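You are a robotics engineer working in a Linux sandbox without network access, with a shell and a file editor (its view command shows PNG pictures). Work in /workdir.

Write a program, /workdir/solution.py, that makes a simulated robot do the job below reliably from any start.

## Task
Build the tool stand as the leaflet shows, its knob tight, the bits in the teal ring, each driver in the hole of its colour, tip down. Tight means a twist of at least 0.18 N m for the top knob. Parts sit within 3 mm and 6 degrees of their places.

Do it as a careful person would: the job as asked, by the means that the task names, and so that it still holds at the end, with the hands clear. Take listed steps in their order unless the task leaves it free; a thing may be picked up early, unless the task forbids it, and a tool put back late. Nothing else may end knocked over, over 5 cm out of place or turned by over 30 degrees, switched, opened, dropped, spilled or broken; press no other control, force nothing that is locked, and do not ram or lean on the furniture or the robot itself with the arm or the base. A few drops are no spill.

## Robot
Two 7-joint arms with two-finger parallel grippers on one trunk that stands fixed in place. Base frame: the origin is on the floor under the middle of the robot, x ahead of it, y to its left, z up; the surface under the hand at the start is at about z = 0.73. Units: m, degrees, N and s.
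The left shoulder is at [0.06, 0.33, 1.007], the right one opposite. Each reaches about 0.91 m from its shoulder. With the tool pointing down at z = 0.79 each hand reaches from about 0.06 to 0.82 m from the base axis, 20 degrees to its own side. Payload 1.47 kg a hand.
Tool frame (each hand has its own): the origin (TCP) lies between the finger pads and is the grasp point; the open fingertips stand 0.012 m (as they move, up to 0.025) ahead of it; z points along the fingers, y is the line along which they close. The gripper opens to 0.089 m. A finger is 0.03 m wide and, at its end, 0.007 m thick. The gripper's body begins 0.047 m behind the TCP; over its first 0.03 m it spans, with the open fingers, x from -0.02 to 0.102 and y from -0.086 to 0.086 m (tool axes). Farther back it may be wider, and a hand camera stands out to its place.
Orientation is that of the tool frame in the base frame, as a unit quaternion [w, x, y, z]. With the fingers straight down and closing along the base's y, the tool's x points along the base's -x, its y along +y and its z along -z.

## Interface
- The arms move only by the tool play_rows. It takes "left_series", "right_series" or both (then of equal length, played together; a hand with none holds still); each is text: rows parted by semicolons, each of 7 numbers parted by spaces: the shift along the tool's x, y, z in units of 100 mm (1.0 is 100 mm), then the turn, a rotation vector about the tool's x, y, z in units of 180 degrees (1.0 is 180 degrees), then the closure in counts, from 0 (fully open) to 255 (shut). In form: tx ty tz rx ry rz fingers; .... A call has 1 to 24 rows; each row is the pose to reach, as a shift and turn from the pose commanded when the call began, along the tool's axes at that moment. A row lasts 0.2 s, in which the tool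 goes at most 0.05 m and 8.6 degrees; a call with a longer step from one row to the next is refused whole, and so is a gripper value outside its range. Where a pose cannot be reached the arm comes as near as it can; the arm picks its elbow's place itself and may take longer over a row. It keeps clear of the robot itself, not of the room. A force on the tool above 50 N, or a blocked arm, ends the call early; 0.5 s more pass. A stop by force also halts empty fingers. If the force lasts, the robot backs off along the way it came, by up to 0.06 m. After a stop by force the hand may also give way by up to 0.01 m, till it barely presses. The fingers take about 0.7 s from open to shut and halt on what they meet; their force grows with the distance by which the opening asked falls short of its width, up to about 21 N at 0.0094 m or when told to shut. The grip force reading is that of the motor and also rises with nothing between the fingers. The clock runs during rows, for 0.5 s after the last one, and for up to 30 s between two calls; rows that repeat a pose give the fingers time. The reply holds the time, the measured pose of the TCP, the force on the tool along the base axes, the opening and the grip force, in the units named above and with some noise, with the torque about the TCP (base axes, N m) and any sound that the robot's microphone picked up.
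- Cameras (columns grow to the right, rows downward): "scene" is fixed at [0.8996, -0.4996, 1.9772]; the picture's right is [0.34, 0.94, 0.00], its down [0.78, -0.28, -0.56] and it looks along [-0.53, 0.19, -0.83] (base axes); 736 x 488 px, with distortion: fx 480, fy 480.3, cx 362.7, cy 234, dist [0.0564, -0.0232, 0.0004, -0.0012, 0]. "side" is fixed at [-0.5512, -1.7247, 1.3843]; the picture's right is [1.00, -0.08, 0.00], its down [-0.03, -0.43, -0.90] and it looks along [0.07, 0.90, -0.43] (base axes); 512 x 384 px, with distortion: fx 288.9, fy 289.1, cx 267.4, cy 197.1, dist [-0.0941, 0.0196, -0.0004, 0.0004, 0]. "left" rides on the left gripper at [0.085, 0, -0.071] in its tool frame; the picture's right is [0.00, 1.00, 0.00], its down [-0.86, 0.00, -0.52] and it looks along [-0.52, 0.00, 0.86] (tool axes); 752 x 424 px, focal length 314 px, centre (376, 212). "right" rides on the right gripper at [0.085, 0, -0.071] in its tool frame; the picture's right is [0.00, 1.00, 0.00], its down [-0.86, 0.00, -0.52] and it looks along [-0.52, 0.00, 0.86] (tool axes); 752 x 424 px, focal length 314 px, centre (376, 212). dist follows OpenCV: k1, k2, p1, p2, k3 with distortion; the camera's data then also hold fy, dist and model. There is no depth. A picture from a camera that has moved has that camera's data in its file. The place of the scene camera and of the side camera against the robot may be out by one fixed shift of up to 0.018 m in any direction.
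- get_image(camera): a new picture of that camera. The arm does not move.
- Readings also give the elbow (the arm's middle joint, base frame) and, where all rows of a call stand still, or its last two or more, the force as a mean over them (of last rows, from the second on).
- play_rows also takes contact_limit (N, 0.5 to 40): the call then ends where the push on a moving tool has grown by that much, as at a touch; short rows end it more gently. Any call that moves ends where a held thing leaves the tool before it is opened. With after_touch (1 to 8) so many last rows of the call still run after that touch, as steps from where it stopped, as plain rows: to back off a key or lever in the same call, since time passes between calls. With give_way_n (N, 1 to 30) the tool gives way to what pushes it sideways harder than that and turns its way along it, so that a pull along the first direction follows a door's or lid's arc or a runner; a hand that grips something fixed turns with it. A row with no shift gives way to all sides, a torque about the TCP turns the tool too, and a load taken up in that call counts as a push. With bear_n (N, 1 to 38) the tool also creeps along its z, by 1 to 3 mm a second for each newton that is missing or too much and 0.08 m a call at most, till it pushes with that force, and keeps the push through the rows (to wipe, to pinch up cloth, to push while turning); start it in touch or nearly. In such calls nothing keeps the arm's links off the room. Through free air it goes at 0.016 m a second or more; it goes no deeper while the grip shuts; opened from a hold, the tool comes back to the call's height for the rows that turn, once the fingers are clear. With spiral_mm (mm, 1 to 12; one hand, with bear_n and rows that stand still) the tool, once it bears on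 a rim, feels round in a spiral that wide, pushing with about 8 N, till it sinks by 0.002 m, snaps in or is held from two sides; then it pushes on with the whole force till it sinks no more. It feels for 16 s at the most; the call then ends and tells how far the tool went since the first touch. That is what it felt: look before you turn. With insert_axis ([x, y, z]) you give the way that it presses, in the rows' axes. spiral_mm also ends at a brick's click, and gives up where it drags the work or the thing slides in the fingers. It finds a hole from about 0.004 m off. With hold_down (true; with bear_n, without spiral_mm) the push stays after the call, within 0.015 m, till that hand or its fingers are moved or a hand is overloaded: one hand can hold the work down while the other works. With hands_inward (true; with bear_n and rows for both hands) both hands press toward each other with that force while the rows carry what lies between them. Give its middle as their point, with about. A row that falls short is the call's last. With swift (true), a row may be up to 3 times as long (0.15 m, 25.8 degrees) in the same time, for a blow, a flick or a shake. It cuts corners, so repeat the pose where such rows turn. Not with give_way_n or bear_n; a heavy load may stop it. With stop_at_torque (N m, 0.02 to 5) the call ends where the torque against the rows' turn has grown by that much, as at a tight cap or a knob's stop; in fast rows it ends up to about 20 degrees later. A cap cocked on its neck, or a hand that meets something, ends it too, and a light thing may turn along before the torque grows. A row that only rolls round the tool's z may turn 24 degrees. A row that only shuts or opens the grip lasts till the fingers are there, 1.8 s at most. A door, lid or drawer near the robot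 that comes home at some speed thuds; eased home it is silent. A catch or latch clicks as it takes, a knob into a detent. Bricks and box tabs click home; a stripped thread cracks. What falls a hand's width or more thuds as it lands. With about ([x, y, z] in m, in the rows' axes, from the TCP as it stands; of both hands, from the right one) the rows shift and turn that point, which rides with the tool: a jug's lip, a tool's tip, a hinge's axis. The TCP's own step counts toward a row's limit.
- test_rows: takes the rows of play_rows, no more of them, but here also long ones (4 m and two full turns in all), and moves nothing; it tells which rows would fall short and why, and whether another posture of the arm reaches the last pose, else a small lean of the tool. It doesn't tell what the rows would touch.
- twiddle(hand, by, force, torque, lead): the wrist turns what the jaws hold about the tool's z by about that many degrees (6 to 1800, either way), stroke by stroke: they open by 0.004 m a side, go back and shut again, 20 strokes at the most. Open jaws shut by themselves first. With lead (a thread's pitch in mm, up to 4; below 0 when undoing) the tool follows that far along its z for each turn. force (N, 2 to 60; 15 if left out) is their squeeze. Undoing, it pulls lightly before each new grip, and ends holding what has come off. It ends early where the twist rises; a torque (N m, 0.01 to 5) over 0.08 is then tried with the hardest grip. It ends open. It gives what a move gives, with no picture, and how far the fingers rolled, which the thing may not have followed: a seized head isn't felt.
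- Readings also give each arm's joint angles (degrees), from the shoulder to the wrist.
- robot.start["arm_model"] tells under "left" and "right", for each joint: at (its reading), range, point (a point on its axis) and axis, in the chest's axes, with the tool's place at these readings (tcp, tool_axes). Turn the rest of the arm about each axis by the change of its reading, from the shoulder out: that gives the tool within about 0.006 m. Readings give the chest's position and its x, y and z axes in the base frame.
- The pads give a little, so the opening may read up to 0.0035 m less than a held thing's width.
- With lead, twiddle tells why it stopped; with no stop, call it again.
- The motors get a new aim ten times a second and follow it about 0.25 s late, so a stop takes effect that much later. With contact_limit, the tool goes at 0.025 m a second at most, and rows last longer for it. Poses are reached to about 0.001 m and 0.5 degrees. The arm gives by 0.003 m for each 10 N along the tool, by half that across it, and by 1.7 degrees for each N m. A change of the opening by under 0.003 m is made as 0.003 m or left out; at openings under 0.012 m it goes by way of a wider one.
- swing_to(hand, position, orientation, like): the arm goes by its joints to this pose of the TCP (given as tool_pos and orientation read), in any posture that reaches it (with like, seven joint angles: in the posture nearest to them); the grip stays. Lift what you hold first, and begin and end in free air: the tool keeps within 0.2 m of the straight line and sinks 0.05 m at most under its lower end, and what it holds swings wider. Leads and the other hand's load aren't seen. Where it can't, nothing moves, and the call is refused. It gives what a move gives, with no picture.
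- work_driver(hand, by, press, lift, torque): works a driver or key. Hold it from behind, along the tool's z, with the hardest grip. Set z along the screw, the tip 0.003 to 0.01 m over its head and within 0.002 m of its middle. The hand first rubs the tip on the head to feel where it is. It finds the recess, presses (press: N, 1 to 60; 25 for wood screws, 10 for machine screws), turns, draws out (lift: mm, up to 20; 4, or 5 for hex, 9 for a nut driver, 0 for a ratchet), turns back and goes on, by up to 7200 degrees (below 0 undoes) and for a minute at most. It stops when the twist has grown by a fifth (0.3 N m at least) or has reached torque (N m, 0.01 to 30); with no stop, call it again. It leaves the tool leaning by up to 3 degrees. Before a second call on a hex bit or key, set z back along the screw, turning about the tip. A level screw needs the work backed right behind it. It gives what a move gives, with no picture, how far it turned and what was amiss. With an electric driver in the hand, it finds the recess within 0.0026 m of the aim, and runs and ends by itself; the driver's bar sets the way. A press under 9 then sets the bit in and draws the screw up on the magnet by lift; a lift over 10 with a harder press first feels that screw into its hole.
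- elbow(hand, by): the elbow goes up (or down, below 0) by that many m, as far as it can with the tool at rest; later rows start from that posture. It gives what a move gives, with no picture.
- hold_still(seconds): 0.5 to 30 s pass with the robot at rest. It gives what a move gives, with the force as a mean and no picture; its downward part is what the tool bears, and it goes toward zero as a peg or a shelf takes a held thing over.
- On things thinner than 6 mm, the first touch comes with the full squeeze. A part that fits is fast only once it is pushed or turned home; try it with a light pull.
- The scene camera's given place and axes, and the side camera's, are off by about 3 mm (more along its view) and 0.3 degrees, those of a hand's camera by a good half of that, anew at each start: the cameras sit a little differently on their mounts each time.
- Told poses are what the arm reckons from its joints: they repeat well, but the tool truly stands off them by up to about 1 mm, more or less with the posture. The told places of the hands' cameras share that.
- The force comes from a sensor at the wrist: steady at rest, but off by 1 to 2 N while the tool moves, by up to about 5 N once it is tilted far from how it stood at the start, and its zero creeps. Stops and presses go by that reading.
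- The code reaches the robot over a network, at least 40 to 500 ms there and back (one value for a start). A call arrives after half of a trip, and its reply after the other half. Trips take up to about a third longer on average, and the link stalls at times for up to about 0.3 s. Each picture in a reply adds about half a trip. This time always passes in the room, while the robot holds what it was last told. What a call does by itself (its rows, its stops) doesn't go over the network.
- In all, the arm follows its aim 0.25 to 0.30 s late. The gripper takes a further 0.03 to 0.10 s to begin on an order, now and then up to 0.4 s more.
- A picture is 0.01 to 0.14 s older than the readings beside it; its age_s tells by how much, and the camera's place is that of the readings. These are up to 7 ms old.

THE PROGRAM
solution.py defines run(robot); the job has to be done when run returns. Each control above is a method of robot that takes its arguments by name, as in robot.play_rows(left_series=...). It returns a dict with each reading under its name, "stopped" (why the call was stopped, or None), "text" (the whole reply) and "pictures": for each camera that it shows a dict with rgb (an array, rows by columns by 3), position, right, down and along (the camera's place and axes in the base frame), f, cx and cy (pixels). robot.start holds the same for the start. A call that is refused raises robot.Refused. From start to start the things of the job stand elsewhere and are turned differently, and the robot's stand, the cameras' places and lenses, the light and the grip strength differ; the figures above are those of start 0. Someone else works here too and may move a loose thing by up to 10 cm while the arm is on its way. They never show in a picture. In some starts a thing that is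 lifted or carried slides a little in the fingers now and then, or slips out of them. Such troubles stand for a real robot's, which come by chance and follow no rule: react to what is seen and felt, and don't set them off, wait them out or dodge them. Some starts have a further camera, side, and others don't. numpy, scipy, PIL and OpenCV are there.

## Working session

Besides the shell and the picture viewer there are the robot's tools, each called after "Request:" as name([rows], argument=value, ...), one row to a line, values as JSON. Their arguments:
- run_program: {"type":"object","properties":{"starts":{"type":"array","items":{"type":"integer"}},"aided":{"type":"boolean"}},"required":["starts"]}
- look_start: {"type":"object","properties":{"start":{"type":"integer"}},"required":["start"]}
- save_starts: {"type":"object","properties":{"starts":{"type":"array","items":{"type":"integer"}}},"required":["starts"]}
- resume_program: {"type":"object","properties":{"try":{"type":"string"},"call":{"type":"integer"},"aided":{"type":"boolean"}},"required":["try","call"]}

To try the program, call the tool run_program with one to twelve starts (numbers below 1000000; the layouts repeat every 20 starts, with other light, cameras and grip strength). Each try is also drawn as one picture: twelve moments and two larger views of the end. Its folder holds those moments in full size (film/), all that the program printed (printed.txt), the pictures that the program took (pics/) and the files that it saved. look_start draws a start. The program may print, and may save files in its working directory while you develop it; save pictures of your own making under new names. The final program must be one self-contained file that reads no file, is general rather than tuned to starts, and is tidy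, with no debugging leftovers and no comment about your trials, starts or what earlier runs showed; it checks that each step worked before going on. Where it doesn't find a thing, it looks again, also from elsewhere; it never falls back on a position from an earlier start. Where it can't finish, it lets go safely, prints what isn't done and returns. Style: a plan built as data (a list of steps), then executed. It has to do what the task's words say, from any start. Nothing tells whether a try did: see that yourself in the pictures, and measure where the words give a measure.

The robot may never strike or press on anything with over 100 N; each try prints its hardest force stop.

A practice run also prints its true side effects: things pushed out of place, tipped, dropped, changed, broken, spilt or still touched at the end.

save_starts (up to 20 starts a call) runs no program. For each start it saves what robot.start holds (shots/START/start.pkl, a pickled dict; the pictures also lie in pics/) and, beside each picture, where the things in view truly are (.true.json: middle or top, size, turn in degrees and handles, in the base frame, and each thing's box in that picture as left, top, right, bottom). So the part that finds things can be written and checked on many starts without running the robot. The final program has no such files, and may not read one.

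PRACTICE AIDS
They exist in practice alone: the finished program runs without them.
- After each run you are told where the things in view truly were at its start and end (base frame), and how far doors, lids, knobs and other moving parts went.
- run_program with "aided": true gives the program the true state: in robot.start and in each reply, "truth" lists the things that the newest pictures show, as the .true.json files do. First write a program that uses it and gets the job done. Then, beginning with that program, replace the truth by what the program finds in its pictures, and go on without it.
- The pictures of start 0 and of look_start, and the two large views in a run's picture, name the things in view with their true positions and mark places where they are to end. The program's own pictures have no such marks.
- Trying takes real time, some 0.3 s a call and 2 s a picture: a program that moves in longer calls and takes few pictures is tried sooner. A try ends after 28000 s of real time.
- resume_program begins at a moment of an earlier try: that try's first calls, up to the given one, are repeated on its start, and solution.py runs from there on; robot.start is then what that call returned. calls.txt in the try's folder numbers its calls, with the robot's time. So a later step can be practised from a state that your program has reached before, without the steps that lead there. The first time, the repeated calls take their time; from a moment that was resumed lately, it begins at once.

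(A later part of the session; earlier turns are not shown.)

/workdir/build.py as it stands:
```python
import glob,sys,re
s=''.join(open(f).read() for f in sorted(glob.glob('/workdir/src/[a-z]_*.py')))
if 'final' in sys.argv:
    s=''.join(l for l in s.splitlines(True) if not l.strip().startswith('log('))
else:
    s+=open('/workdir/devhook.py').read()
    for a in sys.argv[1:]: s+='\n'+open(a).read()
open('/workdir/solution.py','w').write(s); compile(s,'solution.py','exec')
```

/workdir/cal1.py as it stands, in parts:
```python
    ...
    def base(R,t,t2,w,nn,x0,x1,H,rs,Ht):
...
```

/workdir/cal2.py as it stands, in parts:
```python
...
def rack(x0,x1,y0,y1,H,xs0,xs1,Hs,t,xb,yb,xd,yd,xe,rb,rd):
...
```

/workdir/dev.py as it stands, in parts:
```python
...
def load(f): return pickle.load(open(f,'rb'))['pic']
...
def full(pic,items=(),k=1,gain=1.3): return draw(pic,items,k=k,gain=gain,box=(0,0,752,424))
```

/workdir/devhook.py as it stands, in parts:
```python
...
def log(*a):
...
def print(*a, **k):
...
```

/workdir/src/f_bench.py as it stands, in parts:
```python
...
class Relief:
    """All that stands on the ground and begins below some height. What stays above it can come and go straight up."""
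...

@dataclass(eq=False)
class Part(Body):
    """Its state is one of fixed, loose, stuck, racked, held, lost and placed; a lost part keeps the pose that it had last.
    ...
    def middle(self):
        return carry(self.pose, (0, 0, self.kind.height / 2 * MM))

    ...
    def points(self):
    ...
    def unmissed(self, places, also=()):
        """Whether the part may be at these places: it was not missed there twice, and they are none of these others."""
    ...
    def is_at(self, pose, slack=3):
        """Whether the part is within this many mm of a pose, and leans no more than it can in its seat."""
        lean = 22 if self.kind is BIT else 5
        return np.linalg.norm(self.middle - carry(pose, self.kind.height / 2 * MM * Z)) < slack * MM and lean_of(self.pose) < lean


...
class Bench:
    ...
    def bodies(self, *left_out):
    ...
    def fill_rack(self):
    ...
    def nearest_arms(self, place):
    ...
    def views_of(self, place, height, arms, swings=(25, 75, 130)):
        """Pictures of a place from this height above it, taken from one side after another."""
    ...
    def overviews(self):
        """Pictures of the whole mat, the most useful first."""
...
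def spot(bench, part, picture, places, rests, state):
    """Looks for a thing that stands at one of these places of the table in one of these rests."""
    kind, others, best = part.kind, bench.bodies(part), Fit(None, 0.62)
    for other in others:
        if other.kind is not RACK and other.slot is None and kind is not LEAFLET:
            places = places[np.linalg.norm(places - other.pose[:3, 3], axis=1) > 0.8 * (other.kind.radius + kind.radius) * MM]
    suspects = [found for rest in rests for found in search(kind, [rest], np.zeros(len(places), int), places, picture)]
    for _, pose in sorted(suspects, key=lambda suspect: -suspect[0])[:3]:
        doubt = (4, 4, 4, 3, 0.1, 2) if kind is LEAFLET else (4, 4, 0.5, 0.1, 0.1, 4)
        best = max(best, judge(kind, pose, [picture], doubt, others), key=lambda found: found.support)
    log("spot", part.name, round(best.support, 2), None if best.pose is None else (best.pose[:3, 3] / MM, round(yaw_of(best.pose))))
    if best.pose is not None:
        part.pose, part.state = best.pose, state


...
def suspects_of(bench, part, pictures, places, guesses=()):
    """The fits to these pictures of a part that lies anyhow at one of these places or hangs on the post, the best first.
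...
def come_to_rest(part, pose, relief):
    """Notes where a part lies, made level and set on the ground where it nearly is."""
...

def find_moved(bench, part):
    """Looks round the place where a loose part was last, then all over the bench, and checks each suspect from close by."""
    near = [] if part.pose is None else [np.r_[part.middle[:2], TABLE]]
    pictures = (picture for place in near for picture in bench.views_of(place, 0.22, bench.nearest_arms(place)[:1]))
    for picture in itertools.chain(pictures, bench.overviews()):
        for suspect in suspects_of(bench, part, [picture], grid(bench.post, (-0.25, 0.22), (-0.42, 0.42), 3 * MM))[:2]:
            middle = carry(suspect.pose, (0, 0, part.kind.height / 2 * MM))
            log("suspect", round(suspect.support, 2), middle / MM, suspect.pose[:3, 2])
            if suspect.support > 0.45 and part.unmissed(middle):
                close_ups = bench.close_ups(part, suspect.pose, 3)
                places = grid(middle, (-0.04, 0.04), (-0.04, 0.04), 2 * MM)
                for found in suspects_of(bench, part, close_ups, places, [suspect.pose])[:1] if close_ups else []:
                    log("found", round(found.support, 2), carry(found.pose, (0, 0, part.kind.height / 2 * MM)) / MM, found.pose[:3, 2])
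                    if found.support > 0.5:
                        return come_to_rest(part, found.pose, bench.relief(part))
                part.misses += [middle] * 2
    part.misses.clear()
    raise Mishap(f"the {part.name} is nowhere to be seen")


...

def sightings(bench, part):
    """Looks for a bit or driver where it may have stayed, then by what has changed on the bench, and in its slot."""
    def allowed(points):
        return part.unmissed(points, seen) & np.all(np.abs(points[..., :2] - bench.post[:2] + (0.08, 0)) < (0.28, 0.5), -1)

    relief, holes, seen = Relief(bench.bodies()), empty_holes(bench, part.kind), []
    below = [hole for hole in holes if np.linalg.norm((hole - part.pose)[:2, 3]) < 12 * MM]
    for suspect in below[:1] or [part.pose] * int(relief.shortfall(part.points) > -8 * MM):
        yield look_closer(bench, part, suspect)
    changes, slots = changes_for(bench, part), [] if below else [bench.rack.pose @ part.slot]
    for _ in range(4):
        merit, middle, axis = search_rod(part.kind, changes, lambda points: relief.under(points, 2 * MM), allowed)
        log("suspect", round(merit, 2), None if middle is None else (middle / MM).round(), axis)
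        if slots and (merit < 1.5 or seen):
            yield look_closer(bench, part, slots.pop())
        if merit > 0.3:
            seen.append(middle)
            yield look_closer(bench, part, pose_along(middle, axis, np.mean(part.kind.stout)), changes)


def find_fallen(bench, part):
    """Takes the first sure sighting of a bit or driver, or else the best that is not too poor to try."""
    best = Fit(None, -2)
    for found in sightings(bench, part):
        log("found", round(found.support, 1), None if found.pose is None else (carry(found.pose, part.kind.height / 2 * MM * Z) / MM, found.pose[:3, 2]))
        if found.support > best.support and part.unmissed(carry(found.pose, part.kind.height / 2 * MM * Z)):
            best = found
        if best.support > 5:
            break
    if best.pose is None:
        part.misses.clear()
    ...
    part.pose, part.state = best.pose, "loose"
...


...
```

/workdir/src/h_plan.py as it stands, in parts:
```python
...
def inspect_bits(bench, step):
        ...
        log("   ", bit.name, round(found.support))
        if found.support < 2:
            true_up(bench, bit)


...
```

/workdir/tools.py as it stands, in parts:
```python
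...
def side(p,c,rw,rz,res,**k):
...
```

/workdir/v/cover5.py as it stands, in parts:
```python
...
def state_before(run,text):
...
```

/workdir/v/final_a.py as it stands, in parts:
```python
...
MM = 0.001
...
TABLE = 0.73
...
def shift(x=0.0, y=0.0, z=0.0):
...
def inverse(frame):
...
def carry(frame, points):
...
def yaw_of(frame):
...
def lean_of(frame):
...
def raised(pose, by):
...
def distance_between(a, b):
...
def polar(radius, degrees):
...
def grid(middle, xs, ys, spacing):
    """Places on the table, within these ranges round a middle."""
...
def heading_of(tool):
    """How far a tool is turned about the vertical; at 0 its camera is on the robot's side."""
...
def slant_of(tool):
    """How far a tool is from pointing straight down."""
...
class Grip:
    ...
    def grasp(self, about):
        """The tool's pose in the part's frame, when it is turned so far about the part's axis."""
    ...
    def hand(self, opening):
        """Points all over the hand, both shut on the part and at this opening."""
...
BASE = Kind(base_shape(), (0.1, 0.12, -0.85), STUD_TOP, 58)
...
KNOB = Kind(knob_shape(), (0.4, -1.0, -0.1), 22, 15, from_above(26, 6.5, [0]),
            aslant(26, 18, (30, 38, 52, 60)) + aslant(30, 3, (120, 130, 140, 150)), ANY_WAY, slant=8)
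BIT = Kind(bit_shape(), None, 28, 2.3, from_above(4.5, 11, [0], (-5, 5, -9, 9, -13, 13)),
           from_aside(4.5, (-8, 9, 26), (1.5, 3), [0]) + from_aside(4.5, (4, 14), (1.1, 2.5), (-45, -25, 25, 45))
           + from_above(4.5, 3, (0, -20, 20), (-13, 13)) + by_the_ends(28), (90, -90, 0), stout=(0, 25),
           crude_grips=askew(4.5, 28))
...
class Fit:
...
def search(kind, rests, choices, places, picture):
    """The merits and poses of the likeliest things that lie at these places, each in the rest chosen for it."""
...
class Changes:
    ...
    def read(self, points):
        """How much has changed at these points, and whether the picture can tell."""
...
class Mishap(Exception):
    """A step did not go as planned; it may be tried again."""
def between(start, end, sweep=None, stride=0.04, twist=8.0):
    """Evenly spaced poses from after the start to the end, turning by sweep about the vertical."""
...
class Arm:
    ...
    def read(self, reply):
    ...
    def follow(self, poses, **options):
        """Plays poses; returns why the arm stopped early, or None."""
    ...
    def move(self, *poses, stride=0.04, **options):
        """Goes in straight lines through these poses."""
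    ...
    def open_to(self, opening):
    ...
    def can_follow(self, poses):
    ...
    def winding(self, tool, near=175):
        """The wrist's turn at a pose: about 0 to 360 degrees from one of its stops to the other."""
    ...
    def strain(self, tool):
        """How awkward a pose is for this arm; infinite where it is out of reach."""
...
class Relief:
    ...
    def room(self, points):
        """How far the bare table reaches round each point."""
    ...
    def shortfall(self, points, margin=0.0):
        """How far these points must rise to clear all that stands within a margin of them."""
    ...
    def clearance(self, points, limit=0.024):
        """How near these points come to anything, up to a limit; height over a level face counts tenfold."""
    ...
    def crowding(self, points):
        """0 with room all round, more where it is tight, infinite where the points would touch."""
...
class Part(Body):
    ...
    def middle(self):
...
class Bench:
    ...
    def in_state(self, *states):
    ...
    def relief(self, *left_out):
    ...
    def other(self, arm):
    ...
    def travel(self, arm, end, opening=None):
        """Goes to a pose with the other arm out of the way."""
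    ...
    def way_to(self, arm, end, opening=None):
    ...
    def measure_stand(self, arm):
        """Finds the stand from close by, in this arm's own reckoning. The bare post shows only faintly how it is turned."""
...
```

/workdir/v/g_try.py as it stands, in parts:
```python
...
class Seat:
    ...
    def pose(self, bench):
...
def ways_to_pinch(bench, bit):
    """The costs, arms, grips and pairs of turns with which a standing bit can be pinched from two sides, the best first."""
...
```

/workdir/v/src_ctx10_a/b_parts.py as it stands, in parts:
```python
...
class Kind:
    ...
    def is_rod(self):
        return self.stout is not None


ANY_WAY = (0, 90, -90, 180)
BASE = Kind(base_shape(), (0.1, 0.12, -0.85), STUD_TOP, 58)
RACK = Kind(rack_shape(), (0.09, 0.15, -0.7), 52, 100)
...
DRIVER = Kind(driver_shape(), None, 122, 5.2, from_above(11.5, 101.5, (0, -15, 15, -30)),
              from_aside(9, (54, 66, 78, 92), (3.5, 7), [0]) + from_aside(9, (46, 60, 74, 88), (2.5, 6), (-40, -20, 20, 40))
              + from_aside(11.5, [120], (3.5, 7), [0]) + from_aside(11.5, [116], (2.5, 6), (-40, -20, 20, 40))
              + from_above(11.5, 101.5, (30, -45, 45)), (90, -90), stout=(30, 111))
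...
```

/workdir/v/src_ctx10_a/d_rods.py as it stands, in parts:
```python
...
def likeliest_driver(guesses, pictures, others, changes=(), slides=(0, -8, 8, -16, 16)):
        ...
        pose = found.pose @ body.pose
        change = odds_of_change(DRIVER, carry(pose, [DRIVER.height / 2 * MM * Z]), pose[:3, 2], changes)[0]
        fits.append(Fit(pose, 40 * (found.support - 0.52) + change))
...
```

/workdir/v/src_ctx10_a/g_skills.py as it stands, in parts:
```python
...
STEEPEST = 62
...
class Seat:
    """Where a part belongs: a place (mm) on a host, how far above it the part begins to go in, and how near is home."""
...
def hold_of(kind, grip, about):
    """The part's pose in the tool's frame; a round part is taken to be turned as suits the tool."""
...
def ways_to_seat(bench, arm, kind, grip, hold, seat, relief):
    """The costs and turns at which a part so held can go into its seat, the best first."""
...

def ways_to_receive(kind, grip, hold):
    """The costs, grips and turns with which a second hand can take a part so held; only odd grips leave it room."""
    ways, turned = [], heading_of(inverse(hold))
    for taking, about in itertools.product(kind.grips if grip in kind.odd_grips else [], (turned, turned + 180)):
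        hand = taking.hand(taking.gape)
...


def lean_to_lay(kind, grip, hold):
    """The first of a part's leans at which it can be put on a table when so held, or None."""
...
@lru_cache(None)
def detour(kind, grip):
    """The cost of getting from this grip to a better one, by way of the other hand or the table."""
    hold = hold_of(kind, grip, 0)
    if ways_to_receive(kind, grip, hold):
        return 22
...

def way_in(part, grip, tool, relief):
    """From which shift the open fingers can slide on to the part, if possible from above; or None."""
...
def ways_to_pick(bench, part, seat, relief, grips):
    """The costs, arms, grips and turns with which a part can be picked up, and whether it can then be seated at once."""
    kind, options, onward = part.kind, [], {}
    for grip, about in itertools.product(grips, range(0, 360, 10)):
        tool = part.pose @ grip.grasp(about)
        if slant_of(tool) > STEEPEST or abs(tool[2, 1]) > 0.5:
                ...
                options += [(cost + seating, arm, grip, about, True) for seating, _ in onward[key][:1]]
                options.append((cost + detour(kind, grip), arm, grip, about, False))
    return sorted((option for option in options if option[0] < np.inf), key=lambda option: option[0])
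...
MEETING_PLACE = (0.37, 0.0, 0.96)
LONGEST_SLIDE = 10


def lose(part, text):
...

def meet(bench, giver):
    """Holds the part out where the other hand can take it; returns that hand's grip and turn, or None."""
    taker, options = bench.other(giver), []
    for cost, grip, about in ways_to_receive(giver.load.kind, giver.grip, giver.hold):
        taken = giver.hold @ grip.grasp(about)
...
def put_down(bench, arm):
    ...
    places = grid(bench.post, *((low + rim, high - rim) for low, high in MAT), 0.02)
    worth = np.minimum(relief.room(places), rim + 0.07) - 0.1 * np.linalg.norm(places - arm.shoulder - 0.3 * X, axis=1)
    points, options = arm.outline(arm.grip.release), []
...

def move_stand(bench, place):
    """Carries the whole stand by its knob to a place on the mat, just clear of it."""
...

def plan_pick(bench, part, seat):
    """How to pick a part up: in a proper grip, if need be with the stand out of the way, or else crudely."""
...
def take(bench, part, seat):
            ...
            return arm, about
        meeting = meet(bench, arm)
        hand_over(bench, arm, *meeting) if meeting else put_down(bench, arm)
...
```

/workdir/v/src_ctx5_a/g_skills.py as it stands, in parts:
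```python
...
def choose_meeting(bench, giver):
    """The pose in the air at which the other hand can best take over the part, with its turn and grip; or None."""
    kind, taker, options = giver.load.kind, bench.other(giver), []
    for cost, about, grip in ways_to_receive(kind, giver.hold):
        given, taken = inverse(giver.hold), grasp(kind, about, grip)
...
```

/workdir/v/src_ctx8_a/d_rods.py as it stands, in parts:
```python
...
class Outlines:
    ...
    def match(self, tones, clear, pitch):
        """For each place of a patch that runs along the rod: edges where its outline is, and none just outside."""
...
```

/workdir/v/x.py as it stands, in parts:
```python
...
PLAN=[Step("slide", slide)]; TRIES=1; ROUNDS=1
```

```bash
cd /workdir && grep -v "fit \[\| pic \|o0.0888" runs/034_start73/log.txt | sed 's/J\[[^]]*\]//' | cut -c1-260
```

```text
== slide
   state s274
   #277 t738 play24 r [0.3282, -0.3698, 1.0278] o0.0887 F[-0.5, 0.3, 0.3]  
   #278 t740 play4 r [0.2998, -0.4201, 1.0408] o0.0887 F[-0.4, 0.3, 0.3]  
   #279 t742 swin1 r [0.3001, -0.4201, 1.0398] o0.0887 F[-0.1, -0.4, 0.9]  
   #280 t746 play18 l [0.513, 0.0201, 0.9058] o0.0884 F[-0.1, -0.3, -0.1]  
   #282 t750 play9 l [0.5179, -0.0047, 0.9054] o0.0884 F[-0.1, -0.1, -0.1]  
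SLIDE (-0.03, 0.1, 0) 11 [-1.  0. -0.]
   #284 t754 play9 l [0.5409, 0.0106, 0.9057] o0.0344 F[-0.3, -0.1, -0.1]  
   #285 t756 play9 l [0.5392, 0.0103, 0.8799] o0.0344 F[-0.2, -0.4, 0.2]  
   #286 t758 play2 l [0.5397, 0.0102, 0.8804] o0.0265 F[1.4, -0.4, 0.2]  
TRUTH [('bit r', [0.54, 0.01, 0.839], 0, -90.0)] [0, 0, 0, 0, 0]
   #287 t760 play6 l [0.5381, 0.0114, 0.8811] o0.0265 F[3.3, -1.6, -11.1]  
T [ 0.03 -0.19  0.  ]
TRUTH [('bit r', [0.538, 0.011, 0.839], 0, -90.0)] [0, 0, 0, 0, 0]
   #288 t764 play9 l [0.5246, 0.0607, 0.8831] o0.0265 F[0.0, -1.1, -12.5]  
T [ 0.02 -0.06 -0.02]
TRUTH [('bit r', [0.524, 0.06, 0.839], 0, -88.0)] [0, 0, 0, 0, 0]
   #289 t767 play9 l [0.5171, 0.0981, 0.9131] o0.0 F[0.3, -0.5, -1.2]  stopped in row 9 (left hand): the held thing left the tool
T [0.12 0.03 0.01]
TRUTH [('bit r', [0.513, 0.091, 0.839], 0, -87.0)] [14, 13, 9, 0, 13]
   #290 t769 play6 l [0.5164, 0.0982, 0.9099] o0.0 F[-0.1, -0.2, 0.1]  
T [ 0.04 -0.01  0.01]
TRUTH [('bit r', [0.513, 0.091, 0.839], 0, -87.0)] [14, 13, 9, 0, 13]
   #291 t772 play2 l [0.5167, 0.0982, 0.9089] o0.034 F[0.0, -0.2, 0.3]  
   #292 t773 play5 l [0.5168, 0.0981, 0.9545] o0.034 F[0.1, 0.0, -0.1]  
TRUTH [('bit r', [0.513, 0.091, 0.839], 0, -87.0)] [14, 13, 9, 0, 13]
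   #293 t778 play15 l [0.4886, 0.1039, 0.9046] o0.0887 F[0.1, -0.2, -0.1]  
   #295 t782 play9 l [0.4961, 0.0789, 0.9052] o0.0887 F[-0.2, -0.4, 0.1]  
SLIDE (0.03, -0.1, 0) 11 [-0.05  1.   -0.  ]
   #297 t786 play7 l [0.5141, 0.0919, 0.9055] o0.0344 F[-0.2, -0.6, 0.0]  
   #298 t789 play9 l [0.5136, 0.0921, 0.8802] o0.0344 F[0.1, -0.4, 0.1]  
   #299 t790 play2 l [0.5145, 0.0912, 0.8808] o0.0268 F[1.7, -2.0, 0.1]  
TRUTH [('bit r', [0.513, 0.091, 0.839], 0, -87.0)] [14, 12, 11, 0, 13]
   #300 t793 play6 l [0.513, 0.0929, 0.8818] o0.0265 F[4.0, -2.1, -10.6]  
T [-0.02 -0.11  0.03]
TRUTH [('bit r', [0.512, 0.093, 0.84], 1, -86.0)] [13, 12, 11, 1, 12]
   #301 t796 play9 l [0.5275, 0.042, 0.8836] o0.0265 F[-1.5, 0.2, -15.1]  
T [0.05 0.01 0.01]
TRUTH [('bit r', [0.526, 0.042, 0.839], 0, -85.0)] [14, 13, 12, 0, 13]
   #302 t800 play9 l [0.5442, -0.0075, 0.8845] o0.0265 F[-0.3, 2.8, -11.1]  
T [ 0.03  0.   -0.01]
TRUTH [('bit r', [0.543, -0.007, 0.839], 0, -84.0)] [14, 13, 12, 0, 13]
   #303 t802 play6 l [0.5441, -0.0074, 0.8845] o0.0265 F[0.1, 2.7, -11.5]  
T [0.   0.01 0.01]
TRUTH [('bit r', [0.543, -0.007, 0.839], 0, -84.0)] [14, 13, 13, 0, 13]
   #304 t804 play2 l [0.5437, -0.0088, 0.8858] o0.0337 F[-0.1, -0.4, 0.1]  
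   #305 t806 play5 l [0.5439, -0.0087, 0.9301] o0.0337 F[0.0, -0.3, -0.3]  
TRUTH [('bit r', [0.543, -0.007, 0.839], 0, -84.0)] [14, 13, 14, 0, 13]
   #306 t809 play5 l [0.5171, 0.0021, 0.9046] o0.0887 F[0.1, -0.1, -0.2]  
   #308 t812 play9 l [0.5216, -0.0243, 0.9057] o0.0887 F[0.0, 0.1, -0.1]  
SLIDE (-0.1, 0.03, 0) 7 [-0.97  0.25 -0.  ]
   #310 t816 play8 l [0.5434, -0.0066, 0.9055] o0.034 F[-0.1, -0.2, -0.1]  
   #311 t819 play9 l [0.5436, -0.0077, 0.8833] o0.034 F[-0.1, -0.6, 3.6]  
   #312 t820 play2 l [0.5429, -0.0075, 0.8832] o0.0268 F[-2.8, 0.1, 4.2]  
TRUTH [('bit r', [0.543, -0.007, 0.839], 0, -84.0)] [14, 12, 0, 13, 17]
   #313 t823 play6 l [0.5429, -0.0073, 0.8833] o0.0268 F[2.8, -3.1, -6.6]  
T [ 0.04 -0.02 -0.01]
TRUTH [('bit r', [0.543, -0.007, 0.839], 0, -84.0)] [14, 12, 0, 12, 17]
   #314 t826 play9 l [0.4943, 0.0091, 0.8842] o0.0268 F[5.1, -1.3, -6.2]  
T [ 0.03 -0.04  0.  ]
TRUTH [('bit r', [0.495, 0.01, 0.839], 1, -84.0)] [14, 12, 1, 12, 17]
   #315 t829 play9 l [0.445, 0.0246, 0.8842] o0.0268 F[4.9, -1.5, -6.8]  
T [ 0.02 -0.12  0.01]
TRUTH [('bit r', [0.445, 0.025, 0.839], 1, -83.0)] [14, 12, 1, 12, 17]
   #316 t832 play6 l [0.4459, 0.0244, 0.8835] o0.0268 F[3.4, 1.1, 1.4]  
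T [ 0.07  0.03 -0.01]
TRUTH [('bit r', [0.446, 0.025, 0.839], 0, -83.0)] [14, 12, 0, 13, 17]
   #317 t834 play2 l [0.446, 0.0244, 0.8835] o0.034 F[0.0, -0.4, -0.2]  
   #318 t836 play5 l [0.4435, 0.0234, 0.9283] o0.034 F[-0.1, -0.1, -0.2]  
TRUTH [('bit r', [0.446, 0.025, 0.839], 0, -83.0)] [14, 12, 17, 0, 13]
   #319 t841 play15 l [0.4205, 0.0351, 0.9045] o0.0884 F[-0.2, -0.4, -0.1]  
   #321 t844 play9 l [0.4224, 0.0099, 0.9054] o0.0884 F[0.2, -0.2, -0.4]  
SLIDE (0.1, -0.03, 0) 0 [-0.12  0.99 -0.  ]
   #323 t848 play6 l [0.4464, 0.0243, 0.9059] o0.0344 F[0.1, -0.3, -0.1]  
   #324 t850 play9 l [0.4468, 0.0253, 0.8805] o0.0344 F[-0.5, -0.1, -0.1]  
   #325 t852 play2 l [0.4467, 0.0247, 0.8806] o0.0265 F[-0.3, -2.1, 0.2]  
TRUTH [('bit r', [0.446, 0.025, 0.839], 0, -83.0)] [14, 13, 17, 0, 13]
   #326 t854 play6 l [0.4467, 0.0247, 0.8806] o0.0265 F[-0.2, -2.7, 0.2]  
T [ 0.01 -0.13 -0.02]
TRUTH [('bit r', [0.446, 0.025, 0.839], 0, -83.0)] [14, 13, 17, 0, 13]
   #327 t858 play9 l [0.4966, 0.0132, 0.8903] o0.0281 F[-8.5, 6.4, 18.3]  
T [ 0.93  0.41 -0.06]
TRUTH [('bit r', [0.485, 0.014, 0.851], 19, -82.0)] [32, 27, 3, 33, 27]
   #328 t861 play9 l [0.5483, -0.0013, 0.8878] o0.0295 F[-2.4, 3.5, 11.0]  
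T [ 0.62  0.32 -0.17]
TRUTH [('bit r', [0.529, 0.002, 0.849], 41, -85.0)] [53, 57, 58, 58, 57]
   #329 t864 play6 l [0.545, -0.0017, 0.8888] o0.0295 F[-3.4, 1.9, 1.5]  
T [ 0.36  0.2  -0.08]
TRUTH [('bit r', [0.526, 0.001, 0.85], 39, -83.0)] [52, 56, 57, 57, 56]
   #330 t866 play2 l [0.5452, -0.0015, 0.8885] o0.0344 F[-0.3, -0.3, -0.3]   heard: thud, thud
   #331 t868 play5 l [0.5465, -0.004, 0.9355] o0.0344 F[-0.2, 0.0, -0.3]  
TRUTH [('bit r', [0.439, 0.019, 0.839], 0, -80.0)] [90, 90, 90, 17, 90]
   #332 t873 play19 l [0.2981, 0.4199, 1.0378] o0.0344 F[0.1, -0.5, -0.3]  
   #333 t875 swin1 l [0.3005, 0.4198, 1.0402] o0.0344 F[-0.3, -0.5, -0.3]  
   #334 t876 play3 r [0.2997, -0.4211, 1.0395] o0.0887 F[0.0, 0.1, 0.2]  
real 177 cpu 5
```

```bash
cd /workdir && sed -n 1,30p v/cover2.py | cut -c1-220; cat > v/c8.py <<'E'
exec(open('/workdir/v/cover5.py').read().split("if __name__=='__main__':\n  for run")[0])
for run in ('032_start72','032_start73','032_start75','029_start61'):
    b=state_before(run,'see that the drivers')
    for st in PLAN:
        if st.action is not fit_bit: continue
        bit=b.parts[st.part]; relief=b.relief(bit); W=ways_to_pinch(b,bit)
        print(run,st.part,len(W),[(round(c,1),a.side[0],g.offset,t,[round(relief.clearance(carry(bit.pose@g.grasp(x),g.hand(g.gape)))/MM,1) for x in t]) for c,a,g,t in W[:1]])
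E
python3 build.py && python3 v/c8.py
```

```text
exec(open('/workdir/v/ds.py').read())
cv2.setNumThreads(1)
def plan(b,part,seat):
    relief=b.relief(part); W=ways_to_pick(b,part,seat,relief,[*part.kind.grips,*part.kind.odd_grips]) or ways_to_pick(b,part,seat,relief,part.kind.crude_grips); n=0
    for o in W[:400]:
        g=o[2]; tool=part.pose@g.grasp(o[3]); n+=1
        if way_in(part,g,tool,relief) is not None:
            return f"{o[0]:.0f} {o[1].side[0]} {'direct' if o[4] else 'hand' if detour(part.kind,g)==22 else 'lay'} w{g.width} t{g.tilt} r{g.roll} l{g.lean} o{g.offset} slant{slant_of(tool):.0f} clr{relief.clearance(carr
    return f"NONE {len(W)}"
def cases():
    for c in samples():
        if c['id'] in ('29/221','30/519','34/338','38/231','39/191'):
            b,part=world(c); yield c['id'],b,part,c['truth']['centre'],taxis(c['truth'])
    for run,st,n,name,p,a in ((26,11,244,'bit 3',(.4595,.028,.732),(.86,-.5,0)),(26,7,361,'bit 6',(.5685,-.1665,.732),(.94,-.34,0))):
        f=sorted(glob.glob(f'runs/{run:03d}_start{st}/p*.pkl')); n=min(int(x[-7:-4]) for x in f if int(x[-7:-4])>=n)
        b,part=world(dict(run=run,st=st,close=[n],name=name,last=None,leaflet=None)); b.ground=ground_round(b.post,shift(*b.post+.125*X)); yield f'{run}_{st}',b,part,p,np.array(a)
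if __name__=='__main__':
  for id_,b,part,p,a in cases():
    for q in b.parts.values():
        if q.kind is BIT and q is not part and q.state=='loose': q.state='gone'
    t0=time.time(); come_to_rest(part,pose_along(np.array(p),a,14),Relief(b.bodies(part),below=p[2]+.008))
    d=(part.middle-b.post)/MM
    print(id_,d.round(),'r%.0f'%np.hypot(*d[:2]),'ang%.0f'%np.degrees(np.arccos(abs(unit(d[:2])@a[:2]))),plan(b,part,[s for s in PLAN if s.part==part.name][0].seat),'%.0fs'%(time.time()-t0))
032_start72 bit 6 0 []
032_start72 bit 5 0 []
032_start72 bit 4 0 []
032_start72 bit 3 0 []
032_start72 bit 2 0 []
032_start72 bit 1 0 []
032_start73 bit 6 0 []
032_start73 bit 5 0 []
032_start73 bit 4 0 []
032_start73 bit 3 0 []
032_start73 bit 2 0 []
032_start73 bit 1 0 []
032_start75 bit 6 0 []
032_start75 bit 5 0 []
032_start75 bit 4 0 []
032_start75 bit 3 0 []
032_start75 bit 2 0 []
032_start75 bit 1 0 []
029_start61 bit 6 0 []
029_start61 bit 5 0 []
029_start61 bit 4 0 []
029_start61 bit 3 0 []
029_start61 bit 2 0 []
029_start61 bit 1 0 []
```

```bash
cd /workdir && python3 - <<'E'
p='src/g_skills.py'; s=open(p).read()
a=s.index("def move_stand(bench, place):"); b=s.index("def plan_pick(")
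s=s[:a]+'''def slide_stand(bench, place):
    """Slides the stand to a pose by its knob. It is too heavy to carry, and tips unless half of its weight is taken off."""
    def tools(about):
        tool = knob.pose @ grip.grasp(about)
        return tool, place @ inverse(bench.base.pose) @ tool

    def cost(arm, about):
        return sum(map(arm.strain, tools(about))) + abs(np.diff([arm.winding(tool) for tool in tools(about)])[0]) / 20 \\
            + relief.crowding(carry(tools(about)[0], grip.hand(grip.release)))

    knob, grip, stand = bench.parts["knob"], KNOB.grips[0], [bench.base] + bench.in_state("placed")
    relief, pull = bench.relief(knob), {"bear_n": STAND_PULL, "insert_axis": [0, 0, -1]}
    arm, about = min(itertools.product(bench.arms, range(0, 360, 10)), key=lambda option: cost(*option))
    bench.measure_stand(arm)
    start, end = tools(about)
    if cost(arm, about) == np.inf or not arm.can_follow(bench.way_to(arm, start, grip.release) + between(start, end)):
        raise Mishap("the stand cannot be moved")
    bench.travel(arm, raised(start, 0.025), grip.release)
    if not arm.move(start, stride=3 * MM, contact_limit=5):
        arm.open_to(0)
        if abs(arm.opening / MM - grip.width) < 4 and not arm.follow([arm.pose] * 6, **pull) and -arm.force[2] > 0.7 * STAND_PULL:
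            arm.follow(between(arm.pose, raised(end, (arm.pose - end)[2, 3]), stride=6 * MM), **pull)
        for part in stand:
            part.pose = shift(*(arm.pose - start)[:2, 3]) @ part.pose
            part.may_lean = part.kind is BIT
        arm.open_to(grip.release)
    arm.move(raised(arm.pose, 0.045), stride=0.01)
    bench.measure_stand(arm)
    log("stand moved", (bench.post - place[:3, 3]) / MM, yaw_of(bench.base.pose) - yaw_of(place))


def move_stand(bench, place, slack):
    """Brings the stand to within this many mm and degrees of a pose."""
    for _ in range(3):
        slide_stand(bench, place)
        if max(distance_between(bench.base.pose, place) / MM, abs(yaw_of(inverse(place) @ bench.base.pose))) < slack:
            return
    raise Mishap("the stand does not slide where it should")


def move_stand_from(bench, part):
    """Moves the stand away from a rod that has fallen too near it for the hand; tells whether it did."""
    toward, relief = part.middle - bench.post, bench.relief(bench.base, *bench.in_state("placed"))
    if bench.stand_place is not None or not 0.058 < np.linalg.norm(toward[:2]) < 0.16:
        return False
    foot = bench.post + np.c_[polar(BASE.radius * MM, np.arange(0, 360, 10)), np.full(36, 2 * MM)]
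    ways = [way for way in np.c_[polar(0.11, np.arange(75, 286, 15)), np.zeros(15)] if way @ toward < 0
            and all(relief.shortfall(foot[(foot - bench.post) @ way > 0] + share * way, 0.01) < 0 for share in (0.25, 0.5, 0.75, 1))]
    if ways:
        bench.stand_place = bench.base.pose
        move_stand(bench, shift(*min(ways, key=lambda way: way @ toward)) @ bench.base.pose, 15)
    return bool(ways)


def return_stand(bench):
    """Puts the stand back where it stood, if it was moved away."""
    if bench.stand_place is not None:
        move_stand(bench, bench.stand_place, 4)
        bench.stand_place = None


'''+s[b:]
s=s.replace("LONGEST_SLIDE = 10\n","LONGEST_SLIDE = 10\nSTAND_PULL = 10\n")
open(p,'w').write(s)
p='src/h_plan.py'; s=open(p).read()
s=s.replace("        if found.support < 2:\n            true_up","        if found.support < 2 or bit.may_lean:\n            true_up")
open(p,'w').write(s)
E
python3 build.py && cat > v/c9.py <<'E'
exec(open('/workdir/v/cover5.py').read().split("if __name__=='__main__':\n  for run")[0])
b=state_before('032_start77','put the matching driver in hole 5')
d=b.parts['driver 4']; print(d.state,d.middle,d.pose[:3,2],b.leaflet.pose[:3,3],[ (p.name,p.middle.round(3)) for p in b.in_state('racked')])
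for p in [b.base]+b.in_state('placed'): p.pose=shift(-0.055,0.095)@p.pose
seat=Seat("rack", tuple(d.slot[:3, 3] / MM), 48, 20)
relief=b.relief(d); W=ways_to_pick(b,d,seat,relief,[*d.kind.grips,*d.kind.odd_grips]); print(len(W))
for o in W[:8]: print(round(o[0]),o[1].side,o[2],o[3],o[4],way_in(d,o[2],d.pose@o[2].grasp(o[3]),relief))
R_=[]
for g,about in itertools.product(d.kind.odd_grips,range(0,360,10)):
    tool=d.pose@g.grasp(about)
    if slant_of(tool)<=STEEPEST and abs(tool[2,1])<=.5: R_.append((round(relief.clearance(carry(tool,g.hand(g.gape)))/MM,1),g.height,g.tilt,g.depth,about,round(tool[2,1],2),[round(a.strain(tool),1) for a in b.arms],detour(d.kind,g)))
for r in sorted(R_)[::-1][:8]: print(r)
E
python3 v/c9.py; grep -A12 -m1 "stand moved" runs/032_start77/log.txt | cut -c1-200
```

```text
stuck [ 0.61 -0.14  0.74] [ 0.99 -0.17  0.01] [ 0.68 -0.12  0.73] [('driver 2', array([ 0.57, -0.26,  0.79])), ('driver 5', array([ 0.61, -0.3 ,  0.79])), ('driver 7', array([ 0.61, -0.23,  0.79]))]
0
(np.float64(-1.1), 46, 130, 2.5, 180, np.float64(-0.0), [np.float64(1.8), np.float64(0.8)], 22)
(np.float64(-1.1), 46, -130, 2.5, 0, np.float64(0.0), [np.float64(1.0), 0.0], 22)
(np.float64(-1.7), 46, 110, 2.5, 180, np.float64(-0.0), [np.float64(1.8), np.float64(0.8)], 22)
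(np.float64(-1.7), 46, -110, 2.5, 0, np.float64(0.0), [np.float64(1.0), 0.0], 22)
(np.float64(-2.2), 46, -70, 2.5, 0, np.float64(0.0), [inf, 0.0], 22)
(np.float64(-3.1), 54, 90, 3.5, 180, np.float64(-0.0), [np.float64(5.4), np.float64(0.7)], 22)
(np.float64(-3.1), 54, -90, 3.5, 0, np.float64(0.0), [np.float64(4.7), 0.0], 22)
(np.float64(-4.1), 88, -70, 2.5, 350, np.float64(-0.17), [inf, np.float64(1.3)], 22)
stand moved [1.76 0.29 0.91] -0.31307757258353835
PRINT put the matching driver in hole 8: there is no room to grip the driver 4
back out [0. 0. 4.]
   #622 t1451 play5 l [0.4623, 0.0385, 0.9459] o0.0888 F[-0.3, -0.3, 0.0] J[23, 6, 14, 113, -2, 60, -106] 
   #624 t1454 play13 l [0.5466, -0.1207, 0.8553] o0.0888 F[-0.3, -0.3, -0.4] J[36, 30, 9, 104, -48, 22, -117] 
   #625 pic left  TRUE [0.607, -0.143, 0.735] tilt 89 yaw -100.0
   #626 t1460 play23 l [0.3014, 0.4226, 1.0369] o0.0888 F[-0.1, -0.4, -0.2] J[6, -48, -19, 142, -14, 84, -130] 
   #627 t1461 swin1 l [0.2998, 0.42, 1.0397] o0.0888 F[0.1, -0.7, -0.4] J[-10, -45, -7, 142, -5, 83, -140] 
   #629 t1466 play19 r [0.61, -0.1265, 0.819] o0.0888 F[-0.6, 1.8, -1.1] J[15, 52, 24, 69, -41, 89, -35] 
   #630 pic right  TRUE [0.607, -0.143, 0.735] tilt 89 yaw -100.0
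   #632 t1469 play8 r [0.6131, -0.1384, 0.8451] o0.0888 F[-0.8, 1.5, -1.0] J[4, 44, 25, 76, -21, 79, -8] 
   #633 pic right  TRUE [0.607, -0.143, 0.735] tilt 89 yaw -100.0
CLOSER driver 4 [625, 630, 633] [0.6157, -0.1445, 0.7352] [0.985, -0.171, 0.017]
```

```bash
cd /workdir && python3 - <<'E'
p='src/g_skills.py'; s=open(p).read()
def rep(a,b):
    global s
    assert s.count(a)==1,(s.count(a),a)
    s=s.replace(a,b)
rep('''def ways_to_receive(kind, grip, hold):
    """The costs, grips and turns with which a second hand can take a part so held; only odd grips leave it room."""
    ways, turned = [], heading_of(inverse(hold))
    for taking, about in itertools.product(kind.grips if grip in kind.odd_grips else [], (turned, turned + 180)):''',
'''def useful_grips(bench, arm, kind, seat, relief):
    """The grips in which this arm can at least put a part down, or else seat it with ease."""
    holds = {grip: hold_of(kind, grip, 0) for grip in kind.grips}
    return tuple(grip for grip, hold in holds.items() if lean_to_lay(kind, grip, hold) is not None
                 or any(cost < 15 for cost, _ in ways_to_seat(bench, arm, kind, grip, hold, seat, relief)))


def ways_to_receive(kind, grip, hold, takings):
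    """The costs, grips and turns with which a second hand can take a part so held; only odd grips leave it room."""
    ways, turned = [], heading_of(inverse(hold))
    for taking, about in itertools.product(takings if grip in kind.odd_grips else [], (turned, turned + 180)):''')
rep("def detour(kind, grip):","def detour(kind, grip, takings):")
rep("    if ways_to_receive(kind, grip, hold):","    if ways_to_receive(kind, grip, hold, takings):")
rep("    kind, options, onward = part.kind, [], {}\n","    kind, options, onward = part.kind, [], {}\n    takings = {arm: useful_grips(bench, bench.other(arm), kind, seat, relief) for arm in bench.arms}\n")
rep("detour(kind, grip), arm","detour(kind, grip, takings[arm]), arm")
rep('''def meet(bench, giver):''','''def meet(bench, giver, seat):''')
rep('''    taker, options = bench.other(giver), []
    for cost, grip, about in ways_to_receive(giver.load.kind, giver.grip, giver.hold):''','''    kind, taker, options = giver.load.kind, bench.other(giver), []
    for cost, grip, about in ways_to_receive(kind, giver.grip, giver.hold, useful_grips(bench, taker, kind, seat, bench.relief())):''')
rep("meeting = meet(bench, arm)","meeting = meet(bench, arm, seat)")
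rep("np.linalg.norm(places - arm.shoulder - 0.3 * X, axis=1)","np.linalg.norm(places - MEETING_PLACE, axis=1)")
open(p,'w').write(s)
E
python3 build.py && python3 v/names.py
cat > v/st1.py <<'E'
import re,glob,numpy as np,pickle
# spot supports: true or false
from collections import defaultdict
S=defaultdict(list)
for f in sorted(glob.glob('runs/0[123]*/log.txt')):
    L=open(f).read().split('\n')
    for l in L:
        m=re.match(r'spot (well disc|colour disc|teal ring|spacer tube|knob|base|rack|leaflet) ([\d.]+) (\(array|None)',l)
        if m and m.group(3)!='None': S[m.group(1)].append(float(m.group(2)))
for k,v in S.items(): print(k,len(v),sorted(v)[:14])
F=[]
for f in sorted(glob.glob('runs/0[23]*/log.txt')):
    t=None
    for l in open(f):
        m=re.search(r'pic .*TRUE \[([^]]*)\] tilt (\d+)\s*$',l)
        if m: t=(np.array(eval(m.group(1))),m.group(2))
        m=re.match(r'found ([\d.]+) \[([^]]*)\] \[',l)
        if m:
            p=np.array(m.group(2).split(),float); F.append((float(m.group(1)),None if t is None else round(np.linalg.norm(p-t[0]*1000)),t and t[1])); t=None
print(sorted(F,key=lambda x:x[0]))
E
python3 v/st1.py
```

```text
undefined {'STATE'}
unused set()
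rack 70 [0.79, 0.82, 0.82, 0.84, 0.84, 0.85, 0.87, 0.88, 0.88, 0.89, 0.9, 0.91, 0.91, 0.91]
base 70 [0.7, 0.71, 0.71, 0.72, 0.75, 0.78, 0.78, 0.79, 0.79, 0.8, 0.8, 0.8, 0.8, 0.8]
well disc 69 [0.78, 0.79, 0.81, 0.83, 0.9, 0.91, 0.92, 0.92, 0.93, 0.93, 0.93, 0.93, 0.93, 0.93]
colour disc 71 [0.74, 0.74, 0.75, 0.79, 0.79, 0.79, 0.79, 0.79, 0.79, 0.8, 0.8, 0.8, 0.8, 0.8]
spacer tube 69 [0.62, 0.75, 0.77, 0.78, 0.8, 0.8, 0.81, 0.81, 0.81, 0.81, 0.83, 0.83, 0.83, 0.83]
teal ring 70 [0.76, 0.77, 0.77, 0.78, 0.78, 0.78, 0.79, 0.79, 0.8, 0.8, 0.8, 0.8, 0.8, 0.8]
knob 73 [0.64, 0.64, 0.65, 0.65, 0.65, 0.66, 0.66, 0.67, 0.67, 0.68, 0.69, 0.69, 0.7, 0.72]
leaflet 55 [0.78, 0.79, 0.8, 0.81, 0.81, 0.81, 0.82, 0.82, 0.82, 0.83, 0.83, 0.83, 0.83, 0.83]
[(0.16, 180, '0'), (0.33, 38, '0'), (0.34, None, None), (0.35, None, None), (0.35, None, None), (0.36, 31, '90'), (0.37, None, None), (0.37, 122, '90'), (0.38, None, None), (0.38, 93, '90'), (0.38, 29, '90'), (0.38, 419, '0'), (0.39, 100, '14'), (0.39, 65, '90'), (0.39, 132, '90'), (0.39, 93, '90'), (0.4, None, None), (0.4, 63, '90'), (0.4, 56, '90'), (0.41, None, None), (0.41, 160, '14'), (0.41, None, None), (0.41, 114, '15'), (0.41, 102, '90'), (0.42, 114, '90'), (0.42, 109, '90'), (0.42, 139, '90'), (0.42, 108, '90'), (0.43, 14, '15'), (0.44, 1, '91'), (0.44, 42, '90'), (0.44, 108, '90'), (0.44, None, None), (0.44, 246, '0'), (0.45, None, None), (0.45, 52, '90'), (0.46, 435, '0'), (0.46, None, None), (0.46, None, None), (0.46, 115, '90'), (0.47, None, None), (0.47, None, None), (0.47, 153, '90'), (0.48, 24, '90'), (0.48, 315, '0'), (0.48, 269, '0'), (0.49, None, None), (0.49, None, None), (0.49, 23, '90'), (0.49, 360, '0'), (0.5, None, None), (0.5, 16, '15'), (0.5, 112, '15'), (0.51, 2, '91'), (0.51, None, None), (0.51, 26, '90'), (0.53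, None, None), (0.53, 0, '91'), (0.53, 306, '0'), (0.54, 31, '0'), (0.55, None, None), (0.56, 2, '12'), (0.58, None, None), (0.58, None, None), (0.58, 49, '90'), (0.59, None, None), (0.6, None, None), (0.6, None, None), (0.6, None, None), (0.6, 1, '0'), (0.6, 76, '90'), (0.6, 1, '0'), (0.6, 27, '90'), (0.61, None, None), (0.61, 75, '90'), (0.61, None, None), (0.62, None, None), (0.62, None, None), (0.62, 1, '0'), (0.64, None, None), (0.64, 2, '0'), (0.65, None, None), (0.67, None, None), (0.68, 1, '91'), (0.68, 0, '0'), (0.69, None, None), (0.69, 1, '0'), (0.7, 0, '0'), (0.71, 2, '0'), (0.72, 1, '90'), (0.73, None, None), (0.73, None, None), (0.74, 1, '0'), (0.75, None, None), (0.76, 1, '0'), (0.76, None, None), (0.76, 56, '90'), (0.77, 39, '90'), (0.77, 0, '0'), (0.77, 0, '0'), (0.78, 37, '90'), (0.78, 1, '0'), (0.79, 1, '0'), (0.79, 1, '0'), (0.79, 1, '0'), (0.8, 1, '0'), (0.8, 1, '0'), (0.81, 8, '14'), (0.81, 10, '14'), (0.81, 2, '90'), (0.81, 1, '0'), (0.81, 186, '90'), (0.82, 1, '0'), (0.82, 161, '90'), (0.82, 1, '0'), (0.83, 1, '0'), (0.83, 1, '0'), (0.83, 1, '0'), (0.84, None, None), (0.84, 1, '0'), (0.84, 1, '0'), (0.84, None, None), (0.86, 97, '90'), (0.87, 34, '90'), (0.88, 1, '0'), (0.9, 306, '14'), (0.96, 204, '90'), (0.96, 185, '90'), (0.97, 273, '90'), (0.99, 2, '90'), (1.0, 35, '90'), (1.04, None, None), (1.16, None, None), (1.16, 203, '90'), (1.26, 159, '90'), (1.4, None, None), (1.58, 37, '90'), (1.68, None, None), (1.71, 41, '90'), (1.73, 151, '90'), (1.77, 274, '90'), (1.82, 185, '90'), (1.94, 147, '90'), (2.65, 38, '90')]
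```

```bash
cd /workdir && python3 - <<'E'
p='src/f_bench.py'; s=open(p).read()
def rep(a,b):
    global s
    assert s.count(a)==1,(s.count(a),a)
    s=s.replace(a,b)
rep("bench.bodies(part), Fit(None, 0.62)","bench.bodies(part), Fit(None, 0.62 if part.kind is KNOB else 0.68)")
a=s.index("def find_moved(bench, part):"); b=s.index("@dataclass\nclass Record")
s=s[:a]+'''def part_sightings(bench, part):
    """Looks round the place where a loose part was last, then all over the bench, and checks each suspect from close by."""
    near, seen = [] if part.pose is None else [np.r_[part.middle[:2], TABLE]], []
    pictures = (picture for place in near for picture in bench.views_of(place, 0.22, bench.nearest_arms(place)[:1]))
    for picture in itertools.chain(pictures, bench.overviews()):
        for suspect in suspects_of(bench, part, [picture], grid(bench.post, (-0.25, 0.22), (-0.42, 0.42), 3 * MM))[:2]:
            middle = part.kind.middle(suspect.pose)
            log("suspect", round(suspect.support, 2), middle / MM, suspect.pose[:3, 2])
            if suspect.support > 0.45 and part.unmissed(middle, seen):
                seen.append(middle)
                close_ups, places = bench.close_ups(part, suspect.pose, 3), grid(middle, (-0.04, 0.04), (-0.04, 0.04), 2 * MM)
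                yield from suspects_of(bench, part, close_ups, places, [suspect.pose])[:1] if close_ups else []


'''+s[b:]
rep("def sightings(bench, part):","def rod_sightings(bench, part):")
a=s.index("def find_fallen(bench, part):")
s=s[:a]+'''def best_sighting(part, sightings, poor, sure):
    """The pose at the first sure sighting of a part, or else at the best that is not too poor to try."""
    best = Fit(None, poor)
    for found in sightings:
        log("found", round(found.support, 2), None if found.pose is None else (part.kind.middle(found.pose) / MM, found.pose[:3, 2]))
        if found.support > best.support and part.unmissed(part.kind.middle(found.pose)):
            best = found
        if best.support > sure:
            break
    if best.pose is None:
        part.misses.clear()
        raise Mishap(f"the {part.name} is nowhere to be seen")
    return best.pose


def find_again(bench, part):
    """Finds a part that is lost or stuck. A rod that stands in the rack counts as racked, in whichever slot."""
    part.state = "lost"
    if not part.kind.is_rod:
        return come_to_rest(part, best_sighting(part, part_sightings(bench, part), 0.5, 0.6), bench.relief(part))
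    part.pose = best_sighting(part, rod_sightings(bench, part), -2, 5)
    part.state, part.may_lean = "loose", part.kind is BIT
    if part.kind is DRIVER and lean_of(part.pose) > 45:
        come_to_rest(part, part.pose, Relief(bench.bodies(part), below=part.points[:, 2].max()))
    for other in bench.parts.values():
        if other.kind is part.kind and part.is_at(bench.rack.pose @ other.slot, 4.5):
            part.slot, other.slot, part.state = other.slot, part.slot, "racked"
            return bench.fill_rack()
'''
rep("        return carry(self.pose, (0, 0, self.kind.height / 2 * MM))","        return self.kind.middle(self.pose)")
rep("self.middle - carry(pose, self.kind.height / 2 * MM * Z))","self.middle - self.kind.middle(pose))")
open(p,'w').write(s)
p='src/b_parts.py'; s=open(p).read()
rep('''        return self.stout is not None
''','''        return self.stout is not None

    def middle(self, pose):
        return carry(pose, self.height / 2 * MM * Z)
''')
open(p,'w').write(s)
p='src/d_rods.py'; s=open(p).read()
rep("carry(pose, [DRIVER.height / 2 * MM * Z])","DRIVER.middle(pose)[None]")
open(p,'w').write(s)
E
cat > v/x.py <<'E'
import time as _t; DROPS=("well","spacer","colour","teal","knob"); SPAN=(-0.1,0.9); RATE=0.6; SEED=int(_t.time()*1000)%100000
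PLAN=PLAN[:7]
E
python3 build.py v/x.py v/inject.py && python3 v/names.py; grep -n "height / 2" src/*.py | cut -c1-170
```

```text
undefined {'STATE'}
unused set()
src/b_parts.py:257:        return carry(pose, self.height / 2 * MM * Z)
src/d_rods.py:129:        heights = BIT.height / 2 + self.PITCH[0] * np.arange(-27, 28)
src/d_rods.py:173:    return [(2 + 30 * (axis[2] - 1), axis, pivots + (BIT.height / 2 - 4) * MM * axis)
src/d_rods.py:195:    stouts = middles + (np.mean(kind.stout) - kind.height / 2) * MM * axis
src/d_rods.py:210:            fits.append(Fit(pose_along(middles[odds.argmax()], axis, BIT.height / 2), prior + odds.max()))
src/f_bench.py:467:    return [[rest @ shift(z=-kind.height / 2 * MM) for rest in family] for family in families]
src/g_skills.py:340:    lean, rim = lean_to_lay(kind, arm.grip, arm.hold), max(kind.radius, kind.height / 2) * MM + 0.025
src/g_skills.py:345:        pose = shift(*place) @ turn(Z, heading) @ turn(Y, lean) @ shift(z=-kind.height / 2 * MM)
```

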